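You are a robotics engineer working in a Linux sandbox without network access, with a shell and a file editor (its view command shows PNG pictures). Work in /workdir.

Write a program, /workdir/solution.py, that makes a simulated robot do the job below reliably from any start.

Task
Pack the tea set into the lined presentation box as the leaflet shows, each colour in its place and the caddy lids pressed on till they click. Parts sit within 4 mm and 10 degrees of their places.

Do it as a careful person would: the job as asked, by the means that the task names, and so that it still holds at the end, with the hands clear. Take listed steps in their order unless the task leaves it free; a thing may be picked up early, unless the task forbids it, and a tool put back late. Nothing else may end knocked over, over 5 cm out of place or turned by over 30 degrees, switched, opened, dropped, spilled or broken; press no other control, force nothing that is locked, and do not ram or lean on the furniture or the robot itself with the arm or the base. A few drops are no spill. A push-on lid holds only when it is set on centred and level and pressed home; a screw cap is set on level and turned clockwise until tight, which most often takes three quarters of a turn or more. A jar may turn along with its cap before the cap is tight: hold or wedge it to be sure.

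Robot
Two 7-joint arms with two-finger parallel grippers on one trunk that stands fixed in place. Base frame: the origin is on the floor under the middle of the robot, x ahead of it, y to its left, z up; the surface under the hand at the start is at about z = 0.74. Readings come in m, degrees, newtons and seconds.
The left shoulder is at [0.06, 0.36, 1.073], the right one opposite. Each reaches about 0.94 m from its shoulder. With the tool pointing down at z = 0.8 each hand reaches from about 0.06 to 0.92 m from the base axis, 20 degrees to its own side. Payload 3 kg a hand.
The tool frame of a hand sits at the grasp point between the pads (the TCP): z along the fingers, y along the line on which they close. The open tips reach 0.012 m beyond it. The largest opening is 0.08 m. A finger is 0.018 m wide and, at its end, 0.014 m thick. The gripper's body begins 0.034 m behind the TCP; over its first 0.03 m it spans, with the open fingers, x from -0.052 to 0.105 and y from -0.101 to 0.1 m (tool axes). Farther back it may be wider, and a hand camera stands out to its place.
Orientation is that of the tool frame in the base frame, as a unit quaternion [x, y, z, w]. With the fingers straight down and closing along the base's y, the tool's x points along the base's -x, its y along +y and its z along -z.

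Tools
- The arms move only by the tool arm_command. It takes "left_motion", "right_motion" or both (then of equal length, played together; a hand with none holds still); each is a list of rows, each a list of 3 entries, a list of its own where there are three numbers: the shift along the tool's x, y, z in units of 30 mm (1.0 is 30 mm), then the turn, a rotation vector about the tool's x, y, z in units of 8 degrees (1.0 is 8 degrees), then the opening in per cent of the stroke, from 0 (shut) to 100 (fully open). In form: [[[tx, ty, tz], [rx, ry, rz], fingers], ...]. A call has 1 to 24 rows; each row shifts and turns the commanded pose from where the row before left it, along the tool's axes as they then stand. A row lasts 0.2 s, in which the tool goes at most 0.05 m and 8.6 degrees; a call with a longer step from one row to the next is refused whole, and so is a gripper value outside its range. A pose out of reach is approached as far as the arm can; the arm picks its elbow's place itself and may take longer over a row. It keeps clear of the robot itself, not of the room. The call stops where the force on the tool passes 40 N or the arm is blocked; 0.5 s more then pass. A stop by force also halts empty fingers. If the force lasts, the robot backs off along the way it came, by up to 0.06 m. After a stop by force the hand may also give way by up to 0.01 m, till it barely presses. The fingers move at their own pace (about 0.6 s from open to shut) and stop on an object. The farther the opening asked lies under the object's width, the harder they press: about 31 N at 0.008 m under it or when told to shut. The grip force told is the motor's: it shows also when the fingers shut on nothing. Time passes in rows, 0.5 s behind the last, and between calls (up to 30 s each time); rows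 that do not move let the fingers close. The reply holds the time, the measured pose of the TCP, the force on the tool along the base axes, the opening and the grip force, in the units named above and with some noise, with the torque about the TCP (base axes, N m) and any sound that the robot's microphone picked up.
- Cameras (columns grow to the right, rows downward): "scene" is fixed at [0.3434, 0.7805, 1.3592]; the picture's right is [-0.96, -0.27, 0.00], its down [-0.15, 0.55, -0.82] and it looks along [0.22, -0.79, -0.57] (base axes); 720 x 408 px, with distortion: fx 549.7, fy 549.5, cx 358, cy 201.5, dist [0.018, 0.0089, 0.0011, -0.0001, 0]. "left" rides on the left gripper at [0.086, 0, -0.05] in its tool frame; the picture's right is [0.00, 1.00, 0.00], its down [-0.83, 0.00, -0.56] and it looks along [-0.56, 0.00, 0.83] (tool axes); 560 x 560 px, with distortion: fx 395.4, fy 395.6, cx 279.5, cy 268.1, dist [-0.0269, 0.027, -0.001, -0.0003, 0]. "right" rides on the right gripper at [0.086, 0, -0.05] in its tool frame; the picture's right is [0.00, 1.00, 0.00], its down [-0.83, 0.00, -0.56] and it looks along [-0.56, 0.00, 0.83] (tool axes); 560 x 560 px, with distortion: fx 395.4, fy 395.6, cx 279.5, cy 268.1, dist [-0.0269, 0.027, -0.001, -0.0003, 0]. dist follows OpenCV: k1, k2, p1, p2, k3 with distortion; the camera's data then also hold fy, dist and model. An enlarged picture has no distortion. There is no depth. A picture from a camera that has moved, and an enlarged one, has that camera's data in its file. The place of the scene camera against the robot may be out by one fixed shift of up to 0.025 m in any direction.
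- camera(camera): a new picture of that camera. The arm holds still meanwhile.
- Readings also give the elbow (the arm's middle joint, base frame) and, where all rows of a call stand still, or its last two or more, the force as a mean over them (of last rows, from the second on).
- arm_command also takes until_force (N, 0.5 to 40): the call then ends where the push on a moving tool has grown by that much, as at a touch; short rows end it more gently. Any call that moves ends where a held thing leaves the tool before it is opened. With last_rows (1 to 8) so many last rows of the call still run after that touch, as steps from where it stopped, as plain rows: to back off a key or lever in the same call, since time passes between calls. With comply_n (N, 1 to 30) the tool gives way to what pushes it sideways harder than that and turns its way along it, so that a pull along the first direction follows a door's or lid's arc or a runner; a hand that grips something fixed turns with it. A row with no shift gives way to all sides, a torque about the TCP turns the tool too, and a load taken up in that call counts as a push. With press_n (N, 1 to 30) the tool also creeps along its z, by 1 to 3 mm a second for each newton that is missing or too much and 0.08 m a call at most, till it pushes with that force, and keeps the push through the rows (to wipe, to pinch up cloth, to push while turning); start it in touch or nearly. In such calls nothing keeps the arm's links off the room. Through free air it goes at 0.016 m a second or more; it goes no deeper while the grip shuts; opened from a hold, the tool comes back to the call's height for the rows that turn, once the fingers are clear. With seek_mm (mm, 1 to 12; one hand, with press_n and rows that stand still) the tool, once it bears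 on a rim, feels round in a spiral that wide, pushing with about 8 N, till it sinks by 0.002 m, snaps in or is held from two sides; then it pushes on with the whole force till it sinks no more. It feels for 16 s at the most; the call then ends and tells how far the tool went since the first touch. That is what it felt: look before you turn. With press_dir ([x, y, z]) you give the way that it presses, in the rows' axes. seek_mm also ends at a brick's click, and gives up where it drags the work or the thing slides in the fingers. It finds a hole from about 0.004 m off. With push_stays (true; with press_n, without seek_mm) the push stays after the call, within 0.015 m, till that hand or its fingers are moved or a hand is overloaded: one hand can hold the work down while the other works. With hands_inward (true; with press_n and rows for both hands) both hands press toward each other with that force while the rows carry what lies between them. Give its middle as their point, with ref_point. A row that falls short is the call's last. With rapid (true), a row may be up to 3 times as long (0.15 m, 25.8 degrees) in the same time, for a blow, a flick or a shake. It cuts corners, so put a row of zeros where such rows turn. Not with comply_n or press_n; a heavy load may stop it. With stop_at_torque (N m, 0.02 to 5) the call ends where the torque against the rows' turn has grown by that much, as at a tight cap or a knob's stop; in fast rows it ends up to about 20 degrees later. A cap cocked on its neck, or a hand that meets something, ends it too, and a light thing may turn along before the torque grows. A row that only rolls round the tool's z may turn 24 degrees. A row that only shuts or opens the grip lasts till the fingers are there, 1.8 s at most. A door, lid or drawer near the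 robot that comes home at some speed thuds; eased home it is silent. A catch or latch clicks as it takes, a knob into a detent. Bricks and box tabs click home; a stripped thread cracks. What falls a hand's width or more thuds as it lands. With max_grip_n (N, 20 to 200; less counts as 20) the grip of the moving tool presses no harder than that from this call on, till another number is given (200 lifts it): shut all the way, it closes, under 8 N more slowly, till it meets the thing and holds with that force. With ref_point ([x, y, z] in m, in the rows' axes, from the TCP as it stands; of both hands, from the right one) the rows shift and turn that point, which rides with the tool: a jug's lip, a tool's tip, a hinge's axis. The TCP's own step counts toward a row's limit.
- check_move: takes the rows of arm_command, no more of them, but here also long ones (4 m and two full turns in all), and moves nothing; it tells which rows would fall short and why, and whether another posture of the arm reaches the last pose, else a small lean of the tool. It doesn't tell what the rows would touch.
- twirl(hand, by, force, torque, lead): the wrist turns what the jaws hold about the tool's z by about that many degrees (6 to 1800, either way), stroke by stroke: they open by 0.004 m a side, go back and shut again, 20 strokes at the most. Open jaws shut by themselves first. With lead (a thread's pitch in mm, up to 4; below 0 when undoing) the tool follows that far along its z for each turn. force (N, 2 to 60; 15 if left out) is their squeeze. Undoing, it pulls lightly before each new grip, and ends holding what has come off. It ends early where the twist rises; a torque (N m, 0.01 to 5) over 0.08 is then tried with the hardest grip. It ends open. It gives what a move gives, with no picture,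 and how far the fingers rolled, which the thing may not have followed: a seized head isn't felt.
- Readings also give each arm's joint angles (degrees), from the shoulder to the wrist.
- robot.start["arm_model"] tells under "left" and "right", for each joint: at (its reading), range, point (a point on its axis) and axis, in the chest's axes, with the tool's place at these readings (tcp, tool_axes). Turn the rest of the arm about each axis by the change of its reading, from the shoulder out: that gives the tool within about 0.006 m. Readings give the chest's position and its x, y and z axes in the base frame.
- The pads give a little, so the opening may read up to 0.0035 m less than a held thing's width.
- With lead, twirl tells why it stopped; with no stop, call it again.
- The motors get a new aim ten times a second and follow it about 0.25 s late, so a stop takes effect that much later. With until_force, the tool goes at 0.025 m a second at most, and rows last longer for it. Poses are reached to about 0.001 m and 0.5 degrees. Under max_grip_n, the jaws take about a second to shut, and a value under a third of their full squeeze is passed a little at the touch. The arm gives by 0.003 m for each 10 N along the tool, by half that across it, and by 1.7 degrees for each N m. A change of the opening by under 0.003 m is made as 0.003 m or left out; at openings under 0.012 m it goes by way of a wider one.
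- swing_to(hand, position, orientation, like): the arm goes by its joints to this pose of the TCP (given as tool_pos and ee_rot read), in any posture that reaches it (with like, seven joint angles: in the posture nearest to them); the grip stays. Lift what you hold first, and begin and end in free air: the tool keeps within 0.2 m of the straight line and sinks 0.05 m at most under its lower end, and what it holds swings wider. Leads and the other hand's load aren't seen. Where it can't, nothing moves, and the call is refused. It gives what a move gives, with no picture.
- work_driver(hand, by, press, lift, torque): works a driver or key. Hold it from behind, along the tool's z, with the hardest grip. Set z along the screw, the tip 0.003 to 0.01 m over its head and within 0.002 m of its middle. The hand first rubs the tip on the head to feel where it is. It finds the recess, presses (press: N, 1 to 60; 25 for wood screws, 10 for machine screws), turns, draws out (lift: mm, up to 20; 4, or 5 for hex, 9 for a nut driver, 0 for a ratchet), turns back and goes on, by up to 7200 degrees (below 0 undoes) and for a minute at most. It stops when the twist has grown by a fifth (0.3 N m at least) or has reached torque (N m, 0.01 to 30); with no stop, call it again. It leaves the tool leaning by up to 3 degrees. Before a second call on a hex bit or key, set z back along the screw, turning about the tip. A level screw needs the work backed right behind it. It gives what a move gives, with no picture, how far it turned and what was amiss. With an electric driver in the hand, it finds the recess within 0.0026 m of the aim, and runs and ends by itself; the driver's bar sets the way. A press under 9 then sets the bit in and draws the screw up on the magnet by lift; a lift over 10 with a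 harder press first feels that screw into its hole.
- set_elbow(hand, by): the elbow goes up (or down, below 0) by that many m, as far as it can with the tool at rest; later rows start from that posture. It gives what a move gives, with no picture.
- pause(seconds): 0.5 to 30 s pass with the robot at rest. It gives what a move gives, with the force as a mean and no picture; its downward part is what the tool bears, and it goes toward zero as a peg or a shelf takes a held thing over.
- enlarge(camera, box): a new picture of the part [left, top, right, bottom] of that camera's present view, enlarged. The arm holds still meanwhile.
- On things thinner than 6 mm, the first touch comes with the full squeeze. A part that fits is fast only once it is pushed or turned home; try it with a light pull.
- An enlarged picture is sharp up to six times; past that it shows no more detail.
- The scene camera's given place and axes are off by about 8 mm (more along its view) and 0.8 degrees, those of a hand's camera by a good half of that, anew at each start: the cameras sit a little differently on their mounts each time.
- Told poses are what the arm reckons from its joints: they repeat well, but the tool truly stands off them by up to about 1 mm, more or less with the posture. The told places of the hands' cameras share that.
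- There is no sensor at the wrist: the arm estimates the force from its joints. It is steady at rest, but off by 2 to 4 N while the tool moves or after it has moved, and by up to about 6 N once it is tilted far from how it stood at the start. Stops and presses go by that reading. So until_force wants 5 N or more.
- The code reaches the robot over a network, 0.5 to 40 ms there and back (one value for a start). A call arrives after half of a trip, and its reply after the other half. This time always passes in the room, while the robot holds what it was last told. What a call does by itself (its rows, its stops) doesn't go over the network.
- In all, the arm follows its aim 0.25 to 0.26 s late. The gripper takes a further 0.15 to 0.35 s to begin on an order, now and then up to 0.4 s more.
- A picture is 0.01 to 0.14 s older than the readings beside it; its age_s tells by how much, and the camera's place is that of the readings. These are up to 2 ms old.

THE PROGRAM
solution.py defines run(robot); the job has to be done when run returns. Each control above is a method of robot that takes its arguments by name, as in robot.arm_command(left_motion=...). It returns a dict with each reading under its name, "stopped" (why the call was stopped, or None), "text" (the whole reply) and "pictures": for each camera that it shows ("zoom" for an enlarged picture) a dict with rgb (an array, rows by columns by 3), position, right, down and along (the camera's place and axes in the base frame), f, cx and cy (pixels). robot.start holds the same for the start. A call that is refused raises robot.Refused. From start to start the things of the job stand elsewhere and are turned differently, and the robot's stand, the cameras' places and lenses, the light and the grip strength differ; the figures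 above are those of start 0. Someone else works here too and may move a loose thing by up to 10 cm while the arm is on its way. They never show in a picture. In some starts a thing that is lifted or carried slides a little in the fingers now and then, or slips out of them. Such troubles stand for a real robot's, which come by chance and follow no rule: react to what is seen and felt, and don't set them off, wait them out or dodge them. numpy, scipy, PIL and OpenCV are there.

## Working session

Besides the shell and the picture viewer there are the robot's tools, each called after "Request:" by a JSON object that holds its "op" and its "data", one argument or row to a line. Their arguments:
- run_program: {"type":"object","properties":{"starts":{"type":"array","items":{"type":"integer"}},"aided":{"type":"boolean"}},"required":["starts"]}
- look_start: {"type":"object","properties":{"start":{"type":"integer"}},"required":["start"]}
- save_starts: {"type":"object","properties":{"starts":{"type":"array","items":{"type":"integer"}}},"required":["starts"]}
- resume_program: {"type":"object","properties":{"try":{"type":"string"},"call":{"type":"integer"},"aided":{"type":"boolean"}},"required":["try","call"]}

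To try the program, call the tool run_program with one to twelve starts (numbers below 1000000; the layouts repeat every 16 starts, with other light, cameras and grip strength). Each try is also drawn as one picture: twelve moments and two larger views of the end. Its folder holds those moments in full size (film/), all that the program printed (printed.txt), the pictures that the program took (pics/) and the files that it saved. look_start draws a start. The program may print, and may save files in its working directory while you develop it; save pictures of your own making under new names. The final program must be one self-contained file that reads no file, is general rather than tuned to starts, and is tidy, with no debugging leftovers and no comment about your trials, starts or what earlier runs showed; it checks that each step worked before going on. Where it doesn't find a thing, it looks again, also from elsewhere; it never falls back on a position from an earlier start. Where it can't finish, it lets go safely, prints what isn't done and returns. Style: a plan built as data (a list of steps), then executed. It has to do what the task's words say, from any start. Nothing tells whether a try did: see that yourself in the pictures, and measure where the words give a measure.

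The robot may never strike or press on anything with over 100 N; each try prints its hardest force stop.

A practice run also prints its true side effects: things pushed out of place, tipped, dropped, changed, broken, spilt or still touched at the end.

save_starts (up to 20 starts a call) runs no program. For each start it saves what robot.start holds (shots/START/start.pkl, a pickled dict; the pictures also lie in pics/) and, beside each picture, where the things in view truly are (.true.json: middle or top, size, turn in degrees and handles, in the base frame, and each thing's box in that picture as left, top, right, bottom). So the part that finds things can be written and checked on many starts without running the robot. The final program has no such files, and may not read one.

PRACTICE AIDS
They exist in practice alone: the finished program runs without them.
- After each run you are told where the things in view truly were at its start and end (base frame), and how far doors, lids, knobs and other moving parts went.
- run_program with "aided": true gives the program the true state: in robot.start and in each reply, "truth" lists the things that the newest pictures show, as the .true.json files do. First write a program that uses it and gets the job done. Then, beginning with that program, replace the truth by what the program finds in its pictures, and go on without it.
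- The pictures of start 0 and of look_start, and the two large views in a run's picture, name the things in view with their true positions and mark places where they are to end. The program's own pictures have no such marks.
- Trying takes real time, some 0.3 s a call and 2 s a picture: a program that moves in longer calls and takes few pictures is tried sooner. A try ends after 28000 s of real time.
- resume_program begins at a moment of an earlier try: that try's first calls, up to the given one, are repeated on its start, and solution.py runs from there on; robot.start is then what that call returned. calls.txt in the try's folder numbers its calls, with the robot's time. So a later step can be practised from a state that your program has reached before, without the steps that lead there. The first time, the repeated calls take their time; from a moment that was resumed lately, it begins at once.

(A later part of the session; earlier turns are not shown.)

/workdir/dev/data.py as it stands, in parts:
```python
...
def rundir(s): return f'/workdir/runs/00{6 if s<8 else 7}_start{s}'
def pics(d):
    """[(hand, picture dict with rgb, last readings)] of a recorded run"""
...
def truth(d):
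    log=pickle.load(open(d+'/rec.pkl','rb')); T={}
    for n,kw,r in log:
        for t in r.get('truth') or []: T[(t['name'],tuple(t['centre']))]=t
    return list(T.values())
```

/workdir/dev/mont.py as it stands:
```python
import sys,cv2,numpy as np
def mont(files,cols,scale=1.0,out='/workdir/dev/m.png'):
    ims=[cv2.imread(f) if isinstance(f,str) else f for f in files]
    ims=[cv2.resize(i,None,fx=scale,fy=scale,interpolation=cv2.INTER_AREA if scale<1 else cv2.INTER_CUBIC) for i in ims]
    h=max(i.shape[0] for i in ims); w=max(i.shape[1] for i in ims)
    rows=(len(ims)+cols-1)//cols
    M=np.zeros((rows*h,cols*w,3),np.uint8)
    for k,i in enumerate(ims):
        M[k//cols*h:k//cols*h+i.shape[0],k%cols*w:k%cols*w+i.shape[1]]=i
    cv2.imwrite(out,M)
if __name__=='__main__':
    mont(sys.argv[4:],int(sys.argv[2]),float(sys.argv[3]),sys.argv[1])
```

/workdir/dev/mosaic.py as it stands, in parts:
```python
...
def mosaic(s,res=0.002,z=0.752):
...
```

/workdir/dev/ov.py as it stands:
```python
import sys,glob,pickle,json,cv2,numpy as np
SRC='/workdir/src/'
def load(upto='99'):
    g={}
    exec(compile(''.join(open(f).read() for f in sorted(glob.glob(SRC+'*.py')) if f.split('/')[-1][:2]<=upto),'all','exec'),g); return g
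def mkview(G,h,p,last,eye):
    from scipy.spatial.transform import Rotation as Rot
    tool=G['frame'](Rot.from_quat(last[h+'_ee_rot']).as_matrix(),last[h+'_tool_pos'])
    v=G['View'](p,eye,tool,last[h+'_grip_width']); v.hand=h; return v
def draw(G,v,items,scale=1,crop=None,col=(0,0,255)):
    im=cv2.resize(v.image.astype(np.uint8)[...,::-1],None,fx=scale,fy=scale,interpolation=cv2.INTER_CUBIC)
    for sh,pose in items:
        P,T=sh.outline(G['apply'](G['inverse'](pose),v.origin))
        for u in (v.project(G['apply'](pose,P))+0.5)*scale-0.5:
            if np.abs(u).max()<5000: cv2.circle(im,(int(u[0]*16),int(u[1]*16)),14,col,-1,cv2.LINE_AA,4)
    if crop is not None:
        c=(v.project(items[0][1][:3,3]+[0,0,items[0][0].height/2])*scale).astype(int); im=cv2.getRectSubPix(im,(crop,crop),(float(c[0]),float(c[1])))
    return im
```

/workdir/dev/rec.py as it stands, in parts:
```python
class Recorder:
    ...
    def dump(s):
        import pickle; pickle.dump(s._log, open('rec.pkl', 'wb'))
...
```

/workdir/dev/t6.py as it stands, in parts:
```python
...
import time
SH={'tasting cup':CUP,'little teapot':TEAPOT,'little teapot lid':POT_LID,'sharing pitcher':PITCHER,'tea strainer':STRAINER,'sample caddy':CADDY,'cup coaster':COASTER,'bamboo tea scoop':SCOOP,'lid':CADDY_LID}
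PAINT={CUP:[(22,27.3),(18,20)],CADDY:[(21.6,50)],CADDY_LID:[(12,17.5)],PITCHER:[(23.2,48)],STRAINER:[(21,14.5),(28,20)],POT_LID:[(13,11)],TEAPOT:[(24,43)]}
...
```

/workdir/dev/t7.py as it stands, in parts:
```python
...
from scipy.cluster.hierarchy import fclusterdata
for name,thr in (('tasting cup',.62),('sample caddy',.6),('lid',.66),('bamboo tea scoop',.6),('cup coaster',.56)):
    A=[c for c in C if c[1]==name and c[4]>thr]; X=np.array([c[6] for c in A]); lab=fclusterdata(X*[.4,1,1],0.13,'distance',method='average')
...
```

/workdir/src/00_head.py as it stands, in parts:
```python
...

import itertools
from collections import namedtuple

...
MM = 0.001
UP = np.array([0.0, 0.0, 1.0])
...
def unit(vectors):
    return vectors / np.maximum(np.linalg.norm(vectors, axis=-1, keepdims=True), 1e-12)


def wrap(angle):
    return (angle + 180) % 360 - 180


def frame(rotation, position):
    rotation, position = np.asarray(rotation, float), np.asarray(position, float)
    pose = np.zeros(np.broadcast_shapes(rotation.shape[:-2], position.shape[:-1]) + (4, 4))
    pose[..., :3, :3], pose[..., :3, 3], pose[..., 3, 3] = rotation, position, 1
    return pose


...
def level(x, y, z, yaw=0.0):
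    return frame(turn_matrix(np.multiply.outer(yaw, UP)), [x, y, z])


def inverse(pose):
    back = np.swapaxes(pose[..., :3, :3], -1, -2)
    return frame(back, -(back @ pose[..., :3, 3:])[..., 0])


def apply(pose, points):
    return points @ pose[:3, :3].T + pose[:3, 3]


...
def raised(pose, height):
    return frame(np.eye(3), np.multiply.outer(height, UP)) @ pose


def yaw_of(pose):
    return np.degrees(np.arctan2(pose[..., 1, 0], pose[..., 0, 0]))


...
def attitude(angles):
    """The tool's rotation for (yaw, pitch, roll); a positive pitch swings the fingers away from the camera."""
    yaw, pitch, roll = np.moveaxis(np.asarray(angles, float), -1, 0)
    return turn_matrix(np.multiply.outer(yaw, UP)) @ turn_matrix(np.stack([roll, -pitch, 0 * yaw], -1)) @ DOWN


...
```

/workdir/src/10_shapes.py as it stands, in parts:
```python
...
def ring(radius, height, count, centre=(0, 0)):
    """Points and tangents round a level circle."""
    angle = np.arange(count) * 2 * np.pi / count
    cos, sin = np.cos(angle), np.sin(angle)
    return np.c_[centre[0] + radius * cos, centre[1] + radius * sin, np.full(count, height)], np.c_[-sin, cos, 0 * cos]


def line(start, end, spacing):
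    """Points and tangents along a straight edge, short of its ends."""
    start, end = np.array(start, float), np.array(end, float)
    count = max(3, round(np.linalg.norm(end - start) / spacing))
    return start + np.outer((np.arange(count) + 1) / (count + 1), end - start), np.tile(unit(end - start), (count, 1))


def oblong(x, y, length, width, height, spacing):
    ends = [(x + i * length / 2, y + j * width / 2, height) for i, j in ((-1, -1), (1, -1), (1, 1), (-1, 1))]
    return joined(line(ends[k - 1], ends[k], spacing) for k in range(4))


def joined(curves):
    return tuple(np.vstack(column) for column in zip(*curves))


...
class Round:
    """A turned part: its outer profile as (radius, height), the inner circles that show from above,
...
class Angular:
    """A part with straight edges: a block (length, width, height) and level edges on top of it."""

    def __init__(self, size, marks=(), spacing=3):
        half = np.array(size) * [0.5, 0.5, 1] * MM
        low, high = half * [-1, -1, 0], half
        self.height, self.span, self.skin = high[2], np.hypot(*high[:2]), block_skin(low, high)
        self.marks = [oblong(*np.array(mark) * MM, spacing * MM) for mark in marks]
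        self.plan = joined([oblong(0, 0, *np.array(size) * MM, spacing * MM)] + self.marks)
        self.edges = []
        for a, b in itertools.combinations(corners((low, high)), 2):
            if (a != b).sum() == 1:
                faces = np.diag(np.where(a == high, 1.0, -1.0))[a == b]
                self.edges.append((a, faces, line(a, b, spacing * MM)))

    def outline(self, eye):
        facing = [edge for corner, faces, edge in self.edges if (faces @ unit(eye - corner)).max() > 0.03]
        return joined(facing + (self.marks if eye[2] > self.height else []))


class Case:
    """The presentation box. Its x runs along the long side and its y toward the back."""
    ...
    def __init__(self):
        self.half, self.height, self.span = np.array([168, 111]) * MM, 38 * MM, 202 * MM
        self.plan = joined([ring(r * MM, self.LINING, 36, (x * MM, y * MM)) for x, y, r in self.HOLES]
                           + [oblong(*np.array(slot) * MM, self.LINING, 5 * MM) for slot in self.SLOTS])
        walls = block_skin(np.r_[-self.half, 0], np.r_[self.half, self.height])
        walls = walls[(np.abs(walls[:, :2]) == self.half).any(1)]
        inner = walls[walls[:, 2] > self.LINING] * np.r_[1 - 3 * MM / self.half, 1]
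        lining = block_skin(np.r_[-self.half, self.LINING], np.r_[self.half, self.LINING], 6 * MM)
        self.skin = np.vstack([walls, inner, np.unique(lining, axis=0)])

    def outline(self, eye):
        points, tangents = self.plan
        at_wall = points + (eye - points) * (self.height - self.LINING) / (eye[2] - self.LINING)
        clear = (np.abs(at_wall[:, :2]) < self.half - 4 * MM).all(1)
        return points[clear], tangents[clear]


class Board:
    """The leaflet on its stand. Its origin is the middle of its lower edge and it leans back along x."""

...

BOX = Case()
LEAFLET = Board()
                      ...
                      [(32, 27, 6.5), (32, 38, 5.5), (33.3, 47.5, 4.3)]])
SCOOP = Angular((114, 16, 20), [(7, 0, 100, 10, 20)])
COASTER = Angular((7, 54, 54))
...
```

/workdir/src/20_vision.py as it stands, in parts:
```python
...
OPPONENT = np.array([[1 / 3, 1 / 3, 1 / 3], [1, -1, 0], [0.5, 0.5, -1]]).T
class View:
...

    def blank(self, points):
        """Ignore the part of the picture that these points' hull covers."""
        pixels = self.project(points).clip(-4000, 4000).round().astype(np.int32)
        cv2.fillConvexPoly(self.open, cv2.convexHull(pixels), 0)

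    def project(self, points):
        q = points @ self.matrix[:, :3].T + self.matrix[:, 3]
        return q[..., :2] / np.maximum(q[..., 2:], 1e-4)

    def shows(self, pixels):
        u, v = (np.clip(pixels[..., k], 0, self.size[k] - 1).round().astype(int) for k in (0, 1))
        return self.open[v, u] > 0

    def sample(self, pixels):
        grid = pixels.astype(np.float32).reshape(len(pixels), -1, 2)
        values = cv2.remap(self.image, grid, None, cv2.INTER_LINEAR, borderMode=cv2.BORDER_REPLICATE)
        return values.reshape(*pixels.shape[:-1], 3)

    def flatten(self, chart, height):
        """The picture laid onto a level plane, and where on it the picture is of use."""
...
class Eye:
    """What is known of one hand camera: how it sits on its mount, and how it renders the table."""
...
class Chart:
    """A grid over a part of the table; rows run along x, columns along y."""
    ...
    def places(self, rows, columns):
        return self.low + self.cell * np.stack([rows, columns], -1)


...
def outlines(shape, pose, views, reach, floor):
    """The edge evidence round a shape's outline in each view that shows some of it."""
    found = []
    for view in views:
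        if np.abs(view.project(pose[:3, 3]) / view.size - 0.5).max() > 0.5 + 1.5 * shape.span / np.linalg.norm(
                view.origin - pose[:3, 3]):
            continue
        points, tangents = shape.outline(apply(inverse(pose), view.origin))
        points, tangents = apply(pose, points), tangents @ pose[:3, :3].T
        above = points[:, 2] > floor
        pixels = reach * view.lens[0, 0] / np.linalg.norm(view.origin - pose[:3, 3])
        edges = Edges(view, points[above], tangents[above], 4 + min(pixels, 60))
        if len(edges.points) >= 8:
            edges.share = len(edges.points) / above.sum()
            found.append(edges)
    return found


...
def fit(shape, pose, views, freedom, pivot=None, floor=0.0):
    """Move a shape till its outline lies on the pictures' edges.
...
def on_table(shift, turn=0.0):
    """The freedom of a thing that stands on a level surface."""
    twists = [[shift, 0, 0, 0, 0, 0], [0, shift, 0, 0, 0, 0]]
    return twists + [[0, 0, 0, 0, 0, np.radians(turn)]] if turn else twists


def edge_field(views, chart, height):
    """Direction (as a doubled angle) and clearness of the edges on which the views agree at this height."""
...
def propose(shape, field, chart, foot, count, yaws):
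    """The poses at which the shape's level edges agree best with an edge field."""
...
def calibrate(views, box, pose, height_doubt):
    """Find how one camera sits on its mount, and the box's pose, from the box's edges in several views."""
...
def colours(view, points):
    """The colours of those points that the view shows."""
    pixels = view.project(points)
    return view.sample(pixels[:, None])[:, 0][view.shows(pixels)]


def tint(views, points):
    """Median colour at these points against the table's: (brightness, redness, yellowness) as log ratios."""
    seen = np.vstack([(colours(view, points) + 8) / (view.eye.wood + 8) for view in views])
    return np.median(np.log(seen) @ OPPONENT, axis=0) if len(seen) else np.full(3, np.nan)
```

```bash
cd /workdir; python - <<'E'
s=open('src/10_shapes.py').read()
s=s.replace('''        self.skin = np.vstack([walls, inner, np.unique(lining, axis=0)])

    def outline(self, eye):
        points, tangents = self.plan
        at_wall = points + (eye - points) * (self.height - self.LINING) / (eye[2] - self.LINING)
        clear = (np.abs(at_wall[:, :2]) < self.half - 4 * MM).all(1)
        return points[clear], tangents[clear]
''','''        self.skin = np.vstack([walls, inner, np.unique(lining, axis=0)])
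        self.inlay = joined([self.plan, oblong(0, 0, *(2 * self.half - 6 * MM), self.LINING, 6 * MM)])
        self.brim = oblong(0, 0, *(2 * self.half), 37.6 * MM, 8 * MM)

    def outline(self, eye):
        points, tangents = self.inlay
        at_wall = points + (eye - points) * (self.height - self.LINING) / (eye[2] - self.LINING)
        clear = (np.abs(at_wall[:, :2]) < self.half - 4 * MM).all(1)
        beyond = (np.cross(self.brim[1], UP) * unit(eye - self.brim[0])).sum(1) < -0.05
        return joined([(points[clear], tangents[clear]), (self.brim[0][beyond], self.brim[1][beyond])])
''')
s=s.replace('''SCOOP = Angular((114, 16, 20), [(7, 0, 100, 10, 20)])''','''SCOOP = Angular((114, 16, 20), [(7, 0, 100, 10, 20)])''')
s=s.replace('''    def __init__(self, size, marks=(), spacing=3):''','''    def __init__(self, size, hollows=(), spacing=3):''').replace("self.marks = [oblong(*np.array(mark) * MM, spacing * MM) for mark in marks]","self.hollows = [oblong(*np.array(hollow) * MM, spacing * MM) for hollow in hollows]").replace("self.marks","self.hollows").replace("a block (length, width, height) and level edges on top of it.","a block (length, width, height) and the openings in its top. All in mm.")
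s=s[:s.index('BOX = Case()')]
open('src/10_shapes.py','w').write(s)
E
cat > src/15_set.py <<'E'
# ---------------------------------------------------------------------------
# The tea set: what each part looks like, where it may be held, and where it belongs
# ---------------------------------------------------------------------------

# shape:  its geometry;  paint: points that show its colour
# marks:  (points, weights for red, green and blue) that answer most when the part's turn is guessed right
# grasps: the ways to hold it, cheapest first;  turns: the turns at which it looks the same, or None if it is round
Kind = namedtuple("Kind", "shape paint marks grasps turns", defaults=(None, (), (), (0,)))

# tools: tool poses in the part's frame;  rough grasps may twist the part and only serve to fetch it nearer
Grasps = namedtuple("Grasps", "price tools width openings rough")

PITCHES = (0, 7, -7, 14, -14, 21, -21, -27, -33, -38)


def pinches(width, plays, lows, yaws, spots=((0, 0, 0),), price=0.0, rolls=(0,), rough=False):
    """Grasps across a width, with the pads' lowest corner at each (height, price) and at each (x, y, price)."""
    found = []
    for (low, low_price), (x, y, spot_price), pitch in itertools.product(lows, spots, PITCHES):
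        angles = np.array(list(itertools.product(yaws, [pitch], rolls)), float)
        height = low + 12 * np.cos(np.radians(pitch)) + 9 * np.sin(np.radians(abs(pitch)))
        found.append(Grasps(price + low_price + spot_price + abs(pitch) / 12,
                            frame(attitude(angles), np.array([x, y, height]) * MM), width * MM,
                            np.minimum(width + np.array(plays), 80) * MM, rough))
    return found


def kind(shape, paint, grasps, marks=(), turns=None):
    return Kind(shape, np.vstack([curve[0] for curve in paint]) * MM,
                [(np.array(points, float) * MM, np.array(weights, float)) for points, weights in marks],
                sorted(grasps, key=lambda option: option.price), turns)


ALL_ROUND = np.arange(0, 360, 10)
OFF_AXIS = [yaw for yaw in np.arange(0, 360, 5) if abs(np.sin(np.radians(yaw))) < 0.88]
CELADON = (-1, 0.3, 0.7)

BOX = Kind(Case())
LEAFLET = Kind(Board())
RACK = Kind(Angular((104, 70, 16)))
CUP = kind(Round([(13, 0), (13.3, 2.5), (17.5, 5.5), (20.7, 11), (22.2, 17), (22.8, 23), (23.8, 24.8), (24, 25.8),
                  (23.5, 26.9), (22.2, 27.5)], [(20.2, 26)], rim=(26, 24, 20.2)),
           [ring(22, 27.3, 16), ring(18, 20, 16)],
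           pinches(48, (18, 10, 5), [(16, 0), (18, 0.4), (20.5, 1.5)], ALL_ROUND))
CADDY = kind(Round([(22.3, 0), (23, 0.7), (23, 49.6), (22.6, 50)], [(20.3, 50)], rim=(50, 23, 20.3)),
             [ring(21.6, 50, 24)], pinches(46, (18, 10, 5), [(30, 0), (37, 1)], ALL_ROUND))
CADDY_LID = kind(Round([(19.7, 0), (19.7, 6), (23.2, 6.01), (23.2, 16.3), (22, 17.5), (0, 17.6)], [], rim=(15, 23.2)),
                 [ring(14, 17.5, 16)], pinches(46.4, (18, 10, 5), [(7, 0)], ALL_ROUND))
PITCHER = kind(Round([(20, 0), (23.5, 3), (25.2, 8), (25.5, 15), (24.8, 28), (23.9, 40), (24.7, 47), (24.2, 48)],
                     [(21.8, 47.5), (24.6, 47.6)], rim=(48, 24.7, 21.8)),
               [ring(23.2, 48, 24)], pinches(49.5, (18, 10, 6), [(27.5, 0), (33, 0.5), (39, 1.5)], OFF_AXIS),
               marks=[([(26, y, 48) for y in (-1.5, 0, 1.5)], CELADON), ([(22.6, y, 48) for y in (-1, 1)], (0, 0, -0.5))],
               turns=(0,))
STRAINER = kind(Round([(12.5, 0), (20, 11.4), (29, 11.5), (29, 20)], [(29, 20), (27, 20), (17.5, 14.2)],
                      rim=(19, 29, 27, 17.5)),
                [ring(21, 14.5, 16), ring(28, 20, 16)],
                pinches(58, (16, 10, 5), [(5, 0), (9, 0.3), (12.5, 1)], ALL_ROUND))
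POT_LID = kind(Round([(13.5, 0), (13.5, 6), (17, 6.3), (17.4, 7.7), (16, 9.3), (10, 12), (3.2, 13.5), (3, 17),
                      (4.5, 19.5), (4.8, 21.5), (4.3, 24.5), (2.5, 26.5), (0, 27)], [(17.3, 7.7)], rim=(8, 17.4)),
               [ring(13, 11, 16)], pinches(9.6, (16, 8), [(15.5, 0), (17.5, 1)], ALL_ROUND),
               marks=[(ring(0.7, 12, 5, (9.3, 0))[0], (0, -0.5, -0.5))], turns=(0,))
HANDLE = [(-29, 38.5, 4.5), (-34, 41.5, 4.3), (-39.5, 42.8, 4.2), (-44.5, 40.5, 4), (-47.7, 35.5, 3.8),
          (-48.3, 29.5, 3.8), (-47, 23.5, 3.9), (-43, 18, 4.1), (-37, 14.8, 4.5), (-30, 13.8, 4.8)]
TEAPOT = kind(Round([(20, 0), (21, 2.5), (26, 7), (29.7, 14), (31.4, 25), (30.3, 33), (27, 39.5), (21.3, 45.5),
                     (19.6, 48.3), (18.8, 49)], [(15, 46.5)], rim=(47, 19.5, 15),
                    tubes=[HANDLE, [(32, 27, 6.5), (32, 38, 5.5), (33.3, 47.5, 4.3)]]),
              [ring(24, 43, 16)], pinches(62.8, (16, 10, 5), [(16.5, 0), (19.5, 0.7)], OFF_AXIS),
              marks=[([(x, 0, z) for x, z, _ in HANDLE[2:8]], CELADON)], turns=(0,))
COASTER = kind(Angular((7, 54, 54)), [line((0, -26, 54), (0, 26, 54), 3)],
               pinches(7, (10, 3.6), [(40, 0), (45, 1)], (90, 270))
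               + pinches(54, (16, 8), [(38, 0)], (0, 180), price=4), turns=(0, 180))
ALONG_SCOOP = [(x, 0, abs(x) / 25) for x in (0, -15, 15, -30, 30, -45, 45)]
SCOOP = kind(Angular((114, 16, 20), [(7, 0, 100, 10, 20)]), [line((-55, y, 20), (55, y, 20), 5) for y in (-6.5, 6.5)],
             pinches(16, (14, 6), [(11, 0), (14, 1)], (0, 180), ALONG_SCOOP)
             + pinches(16, (26, 16, 9), [(6, 0), (10, 0.3), (13, 1)], (0, 180, 15, -15, 165, 195, 30, -30, 150, 210),
                       ALONG_SCOOP[::3] + ALONG_SCOOP[4:6], price=2, rolls=(0, 5, -5, 10, -10, 15, -15), rough=True),
             marks=[([(x, 0, 20) for x in (-54, -51, -48, -45)], (1, 0, -0.5))], turns=(0,))

# Colours as tint() gives them.
GLAZE, BAMBOO = (0.0, -0.31, -0.41), (-0.13, 0.09, 0.19)
PARTS = {
    "pitcher": (PITCHER, GLAZE), "teapot": (TEAPOT, GLAZE), "strainer": (STRAINER, GLAZE), "pot lid": (POT_LID, GLAZE),
    "red caddy": (CADDY, (-0.48, 0.46, 0.07)), "green caddy": (CADDY, (-0.46, -0.35, -0.24)),
    "red lid": (CADDY_LID, (-0.5, 0.69, 0.13)), "green lid": (CADDY_LID, (-0.47, -0.51, -0.32)),
    "white cup": (CUP, (0.21, -0.12, -0.3)), "yellow cup": (CUP, (-0.09, 0.03, 0.36)),
    "pink cup": (CUP, (0.02, 0.16, -0.17)), "green cup": (CUP, (-0.27, -0.35, -0.23)),
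    "blue cup": (CUP, (-0.43, -0.28, -0.71)), "black cup": (CUP, (-0.74, -0.08, -0.29)),
    "scoop": (SCOOP, BAMBOO), **{f"coaster {number}": (COASTER, BAMBOO) for number in (1, 2, 3, 4)},
}

# A part goes onto its base with its foot at seat = (x, y, z in mm, turn). It first can touch the base `entry` mm above
# that, and may be let go `slack` mm above it. Steps of one stage may be taken in any order.
Step = namedtuple("Step", "stage part base seat entry slack click", defaults=(14, 0, False))

PLAN = [
    Step(1, "pitcher", "box", (62, 64, 10, -90)),
    Step(1, "teapot", "box", (-28, 64, 10, 0)),
    Step(2, "strainer", "pitcher", (0, 0, 36.5, 0), entry=11.5),
    Step(2, "pot lid", "teapot", (0, 0, 40.5, 0), entry=8.5),
    Step(3, "red caddy", "box", (-131, 64, 10, 0)),
    Step(3, "green caddy", "box", (131, 64, 10, 0)),
    Step(4, "red lid", "red caddy", (0, 0, 44, 0), entry=6, click=True),
    Step(4, "green lid", "green caddy", (0, 0, 44, 0), entry=6, click=True),
    Step(5, "white cup", "box", (-128, -12, 10, 0), slack=2),
    Step(5, "yellow cup", "box", (-64, -12, 10, 0), slack=2),
    Step(5, "pink cup", "box", (0, -12, 10, 0), slack=2),
    Step(5, "green cup", "box", (-128, -74, 10, 0), slack=2),
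    Step(5, "blue cup", "box", (-64, -74, 10, 0), slack=2),
    Step(5, "black cup", "box", (0, -74, 10, 0), slack=2),
    Step(6, "scoop", "box", (98, -78, 10, 0), slack=4.5),
    Step(6, "coaster 1", "box", (62, -8, 10, 0)),
    Step(6, "coaster 2", "box", (87, -8, 10, 0)),
    Step(6, "coaster 3", "box", (112, -8, 10, 0)),
    Step(6, "coaster 4", "box", (137, -8, 10, 0)),
]


E
cat > src/30_scene.py <<'E'
# ---------------------------------------------------------------------------
# The scene: where everything is
# ---------------------------------------------------------------------------

TABLE_HEIGHT = 0.74
WORK_AREA = (0.28, -0.56), (1.02, 0.50)
RACK_FLOOR = 5 * MM


class Trouble(Exception):
    """Something did not go as expected; the job looks again and goes on from what it finds."""


class Thing:
    def __init__(self, name, sort, colour=None):
        self.name, self.kind, self.shape, self.colour = name, sort, sort.shape, colour
        self.pose = None        # where it was last seen
        self.lost = True        # it is not there any more, or has not been seen yet
        self.base = None        # the thing in or on which it sits, once it is packed

    @property
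    def place(self):
        return self.pose[:3, 3]

    def skin(self):
        return apply(self.pose, self.shape.skin)


def colour_error(found, expected):
    """About 1 where a colour is too far off to be the expected one."""
    error = np.linalg.norm((found - expected) / [0.6, 0.2 + 0.25 * abs(expected[1]), 0.17])
    return error if np.isfinite(error) else 9.0


def best_turn(sort, pose, views, turns):
    """The pose turned about its own axis so that the part's marks show best."""
    if not sort.marks:
        return pose
    poses, answer = pose @ level(0, 0, 0, turns), np.zeros(len(turns))
    for (points, weights), view in itertools.product(sort.marks, views):
        pixels = view.project(points @ poses[:, :3, :3].transpose(0, 2, 1) + pose[:3, 3])
        values, shown = (view.sample(pixels) / view.eye.wood @ weights).mean(1), view.shows(pixels).all(1)
        if shown.any():
            answer += shown * (values - np.median(values[shown])) / np.linalg.norm(view.origin - pose[:3, 3])
    if len(turns) > 2:
        answer = gaussian_filter1d(answer, 1.5, mode="wrap") - gaussian_filter1d(answer, 10, mode="wrap")
    return poses[answer.argmax()]


class Scene:
    def __init__(self):
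        self.table = TABLE_HEIGHT
        self.parts = {name: Thing(name, *look) for name, look in PARTS.items()}
        self.box, self.leaflet, self.rack = Thing("box", BOX), Thing("leaflet", LEAFLET), Thing("rack", RACK)
        self.clutter = np.zeros((0, 3))

    def __getitem__(self, name):
        return self.box if name == "box" else self.parts[name]

    def known(self, but=None):
        things = [self.box, self.leaflet, self.rack, *self.parts.values()]
        return [thing for thing in things if not thing.lost and thing is not but]

    def obstacles(self, but=None):
        return np.vstack([thing.skin() for thing in self.known(but)])

    def over_box(self, points, margin=0.0):
        return (np.abs(apply(inverse(self.box.pose), points)[..., :2]) < BOX.shape.half + margin).all(-1)

    def seat(self, step):
        """Where a step's part belongs. A part's turn counts against the box."""
        x, y, z, turn = step.seat
        return level(*apply(self[step.base].pose, np.array([x, y, z]) * MM), yaw_of(self.box.pose) + turn)

    def move(self, thing, pose):
        """Note a thing's new pose; what sits in it goes along."""
        for rider in self.parts.values():
            if rider.base is thing:
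                self.move(rider, pose @ inverse(thing.pose) @ rider.pose)
        thing.pose, thing.lost = pose, False

    # -- measuring a thing whose place is roughly known

    def floor(self, thing):
        """The height below which a thing's outline is hidden by what it sits in."""
        if thing.base is self.box:
            return self.table + Case.LINING + MM
        if thing.base is not None:
            return thing.base.place[2] + thing.base.shape.height - 2 * MM
        return self.table + RACK.shape.height if thing.kind is COASTER else 0.0

    def clear_view(self, view, thing, pose):
        """The view without what stands in front of a thing at this pose."""
        view = view.copy()
        distance = np.linalg.norm((pose[:3, 3] - view.origin)[:2])
        for other in self.known(but=thing):
            if other is self.box:
                hides = not self.over_box(pose[:3, 3]) and self.over_box(np.linspace(pose[:3, 3], view.origin)).any()
            elif other in (self.leaflet, self.rack, thing.base):
                hides = False
            else:
                hides = (thing is self.box or other.base is thing
                         or np.linalg.norm((other.place - view.origin)[:2]) < distance - 5 * MM)
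            if hides:
                skin = other.skin()
                view.blank(skin[skin[:, 2] >= self.floor(other) - 2 * MM])
        return view

    def measure(self, thing, views, freedom, pose=None):
        """Fit a thing near a pose. The match scores nothing where the colour is not the thing's."""
        pose = thing.pose if pose is None else pose
        views = [self.clear_view(view, thing, pose) for view in views if view.covers(pose, thing.shape.span)]
        match = fit(thing.shape, pose, views, freedom, floor=self.floor(thing))
        if thing.colour and match.seen:
            found = tint(views, apply(match.pose, thing.kind.paint))
            if np.isfinite(found).all() and colour_error(found, thing.colour) > 1.3:
                return match._replace(score=0.0)
        return match

    def remeasure(self, thing, views, shift=4 * MM):
        """Measure a standing part again, with its turn. Tells whether it was there."""
        match = self.measure(thing, views, standing(thing.kind, shift))
        if match.score < 0.5 or match.seen < 0.25:
            return False
        if thing.kind in (PITCHER, POT_LID):
            pose = best_turn(thing.kind, match.pose, [self.clear_view(view, thing, match.pose) for view in views],
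                             np.arange(0, 360, 3))
            match = match._replace(pose=pose)
        self.move(thing, match.pose)
        return True

    def check_others(self, view, but):
        """Mark as lost the loose parts that should be in plain view but are not."""
        for thing in self.parts.values():
            if thing is not but and not thing.lost and thing.base is None and view.covers(thing.pose, 0):
                match = self.measure(thing, [view], standing(thing.kind, 4 * MM))
                thing.lost = match.seen > 0.6 and match.score < 0.35

    # -- searching

    def find_box(self, views):
        chart = Chart(*WORK_AREA, 4 * MM)
        field = edge_field(views, chart, self.table + Case.LINING)
        return propose(BOX.shape, field, chart, self.table, 3, np.arange(0, 360, 4))

    def find_leaflet(self, views):
        chart = Chart(*WORK_AREA, 4 * MM)
        poses = propose(LEAFLET.shape, edge_field(views, chart, self.table + 5 * MM), chart, self.table, 12,
                        np.arange(-40, 41, 2))
        freedom = [[8 * MM, 0, 0, 0, 0, 0], [0, 60 * MM, 0, 0, 0, 0], [0, 0, 0, 0, 0, 0.025]]
        matches = [fit(LEAFLET.shape, pose, views, freedom) for pose in poses]
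        best = max(matches, key=lambda match: match.score * min(match.seen, 1), default=None)
        if best and best.score > 0.55:
            self.move(self.leaflet, fit(LEAFLET.shape, best.pose, views, on_table(12 * MM, 0.5)).pose)

    def sightings(self, sort, views, chart, fields, foot):
        """Matches of one kind of part standing at this height, each with its colour."""
        top = round(foot + sort.shape.plan[0][0, 2], 3)
        if top not in fields:
            fields[top] = edge_field(views, chart, top)
        yaws = np.arange(0, 180, 4) if isinstance(sort.shape, Angular) else [0]
        for pose in propose(sort.shape, fields[top], chart, foot, 28 if sort is CUP else 14, yaws):
            in_box = self.over_box(pose[:3, 3])
            if in_box != (foot > self.table + RACK_FLOOR + MM):
                continue
            pose = best_turn(sort, pose, views, np.arange(0, 360, 180 if sort is SCOOP else 3))
            match = fit(sort.shape, pose, views, standing(sort, 2.5 * MM), floor=in_box * (self.table + Case.LINING))
            if match.score > 0.5 and match.seen > 0.45:
                yield match, tint(views, apply(match.pose, sort.paint))

    def search(self, things, views, area, in_box=False):
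        """Share the best sightings out among lost parts: one spot each, the nearer to where it was, the better."""
        chart, fields, offers = Chart(*area, 1.5 * MM), {}, []
        for sort in {id(thing.kind): thing.kind for thing in things}.values():
            feet = (Case.FLOOR, Case.LINING) if in_box else (RACK_FLOOR if sort is COASTER else 0,)
            for foot in feet:
                for match, colour in self.sightings(sort, views, chart, fields, self.table + foot):
                    offers += [(thing, match, colour) for thing in things if thing.kind is sort]
        spots, best = [], {}
        for thing, match, colour in offers:
            place = match.pose[:3, 3]
            if colour_error(colour, thing.colour) > 1 or any(
                    overlap(other, thing, match.pose) for other in self.parts.values() if not other.lost):
                continue
            away = np.linalg.norm((place - (self.box if thing.pose is None else thing).place)[:2])
            worth = 1 + match.score - 0.3 * colour_error(colour, thing.colour) - 2 * away * (thing.kind is CUP)
            spot = next((k for k, other in enumerate(spots) if np.linalg.norm(other - place[:2]) < 14 * MM), len(spots))
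            if spot == len(spots):
                spots.append(place[:2])
            key = things.index(thing), spot
            if worth > best.get(key, (0,))[0]:
                best[key] = worth, match.pose
        table = np.zeros((len(things), len(spots)))
        for key, (worth, _) in best.items():
            table[key] = worth
        for key in zip(*linear_sum_assignment(-table)):
            if key in best:
                self.move(things[key[0]], best[key][1])

    def find_rack(self):
        """The rack lies under the coasters; they are numbered along it."""
        coasters = [thing for thing in self.parts.values() if thing.kind is COASTER and not thing.lost]
        if coasters:
            poses = sorted((thing.pose for thing in coasters), key=lambda pose: pose[:3, 3] @ coasters[0].pose[:3, 0])
            for thing, pose in zip(coasters, poses):
                thing.pose = pose
            self.move(self.rack, level(*np.mean(poses, 0)[:2, 3], self.table, yaw_of(poses[0])))

    def learn_wood(self, views):
        """The table's colour in one camera's pictures."""
        grid = np.stack(np.meshgrid(np.arange(0.33, 0.85, 0.02), np.arange(-0.36, 0.38, 0.02), self.table), -1)
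        grid = grid.reshape(-1, 3)[~self.over_box(grid.reshape(-1, 3), 0.03)]
        views[0].eye.wood = np.median(np.vstack([colours(view, grid) for view in views]), 0)

    def carve(self, views):
        """Outline whatever else stands about: the space through which no view sees the bare table."""
        chart = Chart(np.array(WORK_AREA[0]) - 0.06, np.array(WORK_AREA[1]) + 0.04, 6 * MM)
        cells = chart.places(*np.indices(chart.shape))
        explained = cKDTree(self.obstacles()[:, :2]).query(cells, distance_upper_bound=0.02)[0] < 13 * MM
        solid, layers, cross = ~explained, [], cv2.getStructuringElement(cv2.MORPH_CROSS, (3, 3))
        for height in np.arange(0, 0.125, 0.012):
            for view in views:
                flat, seen = view.flatten(chart, self.table + height)
                hue = np.log((flat + 8) / (view.eye.wood + 8)) @ OPPONENT
                solid = solid & ~(seen & (np.abs(hue) < [0.9, 0.07, 0.11]).all(2))
            solid = cv2.morphologyEx(solid.astype(np.uint8), cv2.MORPH_OPEN, cross) > 0
            wide = cv2.dilate(solid.astype(np.uint8), cross)
            shell = cells[wide > cv2.erode(wide, cross)]
            layers.append(np.c_[shell, np.full(len(shell), self.table + height + 6 * MM)])
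        self.clutter = np.vstack(layers)


def standing(sort, shift):
    """The freedom of a part that stands upright; only a part with corners or a handle shows its turn in outline."""
    return on_table(shift, 5 if isinstance(sort.shape, Angular) or sort is TEAPOT else 0)


def overlap(thing, other, pose):
    """Whether the other part, at this pose, would take up much of the same room as the thing."""
    return np.linalg.norm((thing.place - pose[:3, 3])[:2]) < (12 if COASTER is thing.kind else 20) * MM


E
python - <<'E'
s=open('/workdir/src/00_head.py').read()
s=s.replace("import itertools\n","import copy\nimport itertools\n").replace("from scipy.spatial.transform","from scipy.ndimage import gaussian_filter1d\nfrom scipy.optimize import linear_sum_assignment\nfrom scipy.spatial import cKDTree\nfrom scipy.spatial.transform")
open('/workdir/src/00_head.py','w').write(s)
s=open('/workdir/src/20_vision.py').read()
s=s.replace('''    def blank(self, points):
        """Ignore the part of the picture that these points' hull covers."""
        pixels = self.project(points).clip(-4000, 4000).round().astype(np.int32)
        cv2.fillConvexPoly(self.open, cv2.convexHull(pixels), 0)
''','''    def copy(self):
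        twin = copy.copy(self)
        twin.open = self.open.copy()
        return twin

    def blank(self, points):
        """Ignore the part of the picture that these points' hull covers."""
        points = points[(points - self.origin) @ self.pose[:3, 2] > 0.01]
        if len(points):
            cv2.fillConvexPoly(self.open, cv2.convexHull(self.project(points).round().astype(np.int32)), 0)

    def covers(self, pose, span):
        """Whether anything within the span of a pose may be in the picture."""
        depth = (pose[:3, 3] - self.origin) @ self.pose[:3, 2]
        return depth > 0.02 and np.abs(self.project(pose[:3, 3]) / self.size - 0.5).max() < 0.5 + span / depth
''')
s=s.replace('''        if np.abs(view.project(pose[:3, 3]) / view.size - 0.5).max() > 0.5 + 1.5 * shape.span / np.linalg.norm(
                view.origin - pose[:3, 3]):
            continue
''','''        if not view.covers(pose, shape.span):
            continue
''')
open('/workdir/src/20_vision.py','w').write(s)
s=open('/workdir/src/30_scene.py').read()
s=s.replace("if thing.kind in (PITCHER, POT_LID):","if thing.kind is PITCHER or thing.kind is POT_LID:")
s=s.replace("overlap(other, thing, match.pose)","overlap(other, place)").replace('''def overlap(thing, other, pose):
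    """Whether the other part, at this pose, would take up much of the same room as the thing."""
    return np.linalg.norm((thing.place - pose[:3, 3])[:2]) < (12 if COASTER is thing.kind else 20) * MM''','''def overlap(thing, place):
    """Whether a sighting at this place is just the known thing."""
    return np.linalg.norm((thing.place - place)[:2]) < (12 if thing.kind is COASTER else 20) * MM''')
s=s.replace('''    def learn_wood(self, views):''','''    def take_stock(self, views):
        """Calibrate each camera on the box, then find the leaflet, the parts and whatever else stands about."""
        groups = [[view for view in views if view.eye is eye] for eye in dict.fromkeys(view.eye for view in views)]
        poses = []
        for group in groups:
            guesses = (fit(BOX.shape, pose, group, on_table(8 * MM, 2)) for pose in self.find_box(group))
            guess = max(guesses, key=lambda match: match.score * min(match.seen, 1), default=None)
            match = guess and calibrate(group, BOX.shape, guess.pose, 0.01)
            if not match or match.score < 0.7:
                raise Trouble("the box was not found")
            poses.append(match.pose)
        if abs(np.mean(poses, 0)[2, 3] - self.table) > 3 * MM:
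            self.table = np.mean(poses, 0)[2, 3]
        for group, pose in zip(groups, poses):
            self.move(self.box, calibrate(group, BOX.shape, raised(pose, self.table - pose[2, 3]), 0).pose)
            self.learn_wood(group)
        self.find_leaflet(views)
        self.search(list(self.parts.values()), views, WORK_AREA)
        self.find_rack()
        self.carve(views)

    def learn_wood(self, views):''')
open('/workdir/src/30_scene.py','w').write(s)
E
cd dev; cat > t9.py <<'E'
from ov import *; from mont import mont; from data import *
import time
G=load('30'); globals().update(G)
NM={'tasting cup':CUP,'little teapot':TEAPOT,'little teapot lid':POT_LID,'sharing pitcher':PITCHER,'tea strainer':STRAINER,'sample caddy':CADDY,'cup coaster':COASTER,'bamboo tea scoop':SCOOP}
for s in map(int,sys.argv[1:]):
    P=pics(rundir(s)); eyes={h:Eye() for h in('left','right')}; V=[mkview(G,h,p,l,eyes[h]) for i,(h,p,l) in enumerate(P) if 1<=i<=6 or 11<=i<=16]
    t0=time.time(); S=Scene(); S.take_stock(V); dt=time.time()-t0; msg=[]
    for t in truth(rundir(s)):
        if t['name'] in NM:
            k=NM[t['name']]; c=[x for x in S.parts.values() if x.kind is k and not x.lost]
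            if not c: msg.append('MISSING '+t['name']); continue
            cen=lambda x:apply(x.pose,np.array([-.007*(k is TEAPOT),0,0]))[:2]
            x=min(c,key=lambda x:np.hypot(*(cen(x)-t['centre'][:2]))); d=np.hypot(*(cen(x)-t['centre'][:2]))*1e3
            dy=wrap((yaw_of(x.pose)-t['yaw'])*len(k.turns))/len(k.turns) if k.turns else 0
            if d>2 or abs(dy)>3: msg.append('%s %.1fmm %.0fdeg'%(x.name,d,dy))
    print(s,round(dt,1),'table',S.table,'lost',[x.name for x in [S.leaflet,*S.parts.values()] if x.lost],'leaf',S.leaflet.place[:2].round(3),len(S.clutter),msg)
    pickle.dump(({x.name:x.pose for x in S.known()},S.clutter),open('scene%d.pkl'%s,'wb'))
    from mosaic import mosaic
    im=mosaic(s); px=lambda P:np.c_[(0.5-P[:,1])/.002,(1.02-P[:,0])/.002].astype(int)
    for u,z in zip(px(S.clutter),S.clutter[:,2]):
        if z>.775: cv2.circle(im,tuple(u),1,(int(255-(z-.74)*2000),0,int((z-.74)*2000)),-1)
    for x in S.parts.values():
        if not x.lost:
            u=px(apply(x.pose,np.array([[0,0,0],[.03,0,0]]))); cv2.putText(im,x.name[:3]+x.name.split()[-1][:2],tuple(u[0]),0,.4,(255,255,255)); 
            if x.kind.turns: cv2.line(im,tuple(u[0]),tuple(u[1]),(0,0,255))
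    cv2.imwrite('m%d.png'%s,im)
E
export OMP_NUM_THREADS=1; (python t9.py 0 1 2 3 4 5 6 7 &  python t9.py 8 9 10 11 12 13 14 15; wait); python mont.py a.png 3 1 m{0,3,4,5,6,7,9,12,15}.png
```

```text
0 16.0 table 0.74 lost [] leaf [0.892 0.05 ] 6866 []
1 15.7 table 0.74 lost [] leaf [0.892 0.05 ] 6709 ['pot lid 0.2mm 4deg']
2 17.4 table 0.74 lost [] leaf [0.892 0.049] 6646 ['pot lid 1.3mm -8deg', 'strainer 2.1mm 0deg']
3 16.1 table 0.74 lost [] leaf [ 0.892 -0.051] 5916 ['pitcher 0.7mm 4deg']
4 15.9 table 0.74 lost [] leaf [0.902 0.05 ] 6751 []
5 16.0 table 0.74 lost [] leaf [ 0.844 -0.011] 7528 []
6 16.1 table 0.74 lost [] leaf [ 0.893 -0.05 ] 6074 ['coaster 1 2.2mm 0deg']
7 15.8 table 0.74 lost [] leaf [ 0.848 -0.12 ] 6730 ['red caddy 2.3mm 0deg', 'coaster 3 2.2mm -1deg']
8 15.6 table 0.74 lost [] leaf [ 0.848 -0.015] 7281 ['pot lid 0.8mm 4deg']
9 15.6 table 0.74 lost [] leaf [0.848 0.112] 7799 ['pink cup 2.4mm 0deg', 'green cup 2.4mm 0deg', 'black cup 2.3mm 0deg', 'teapot 2.3mm -1deg', 'pot lid 1.5mm 9deg']
10 16.7 table 0.74 lost [] leaf [0.842 0.   ] 7157 ['pitcher 1.0mm -4deg']
11 16.7 table 0.74 lost [] leaf [ 0.892 -0.051] 5955 ['pot lid 1.0mm 7deg']
12 15.5 table 0.74 lost [] leaf [ 0.851 -0.001] 7593 []
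13 16.5 table 0.74 lost [] leaf [0.842 0.001] 7094 ['pot lid 0.5mm -4deg']
14 16.1 table 0.74 lost [] leaf [ 0.841 -0.049] 6686 ['pot lid 1.5mm -4deg']
15 16.3 table 0.74 lost [] leaf [ 0.841 -0.049] 7150 ['pitcher 1.3mm 168deg']
```

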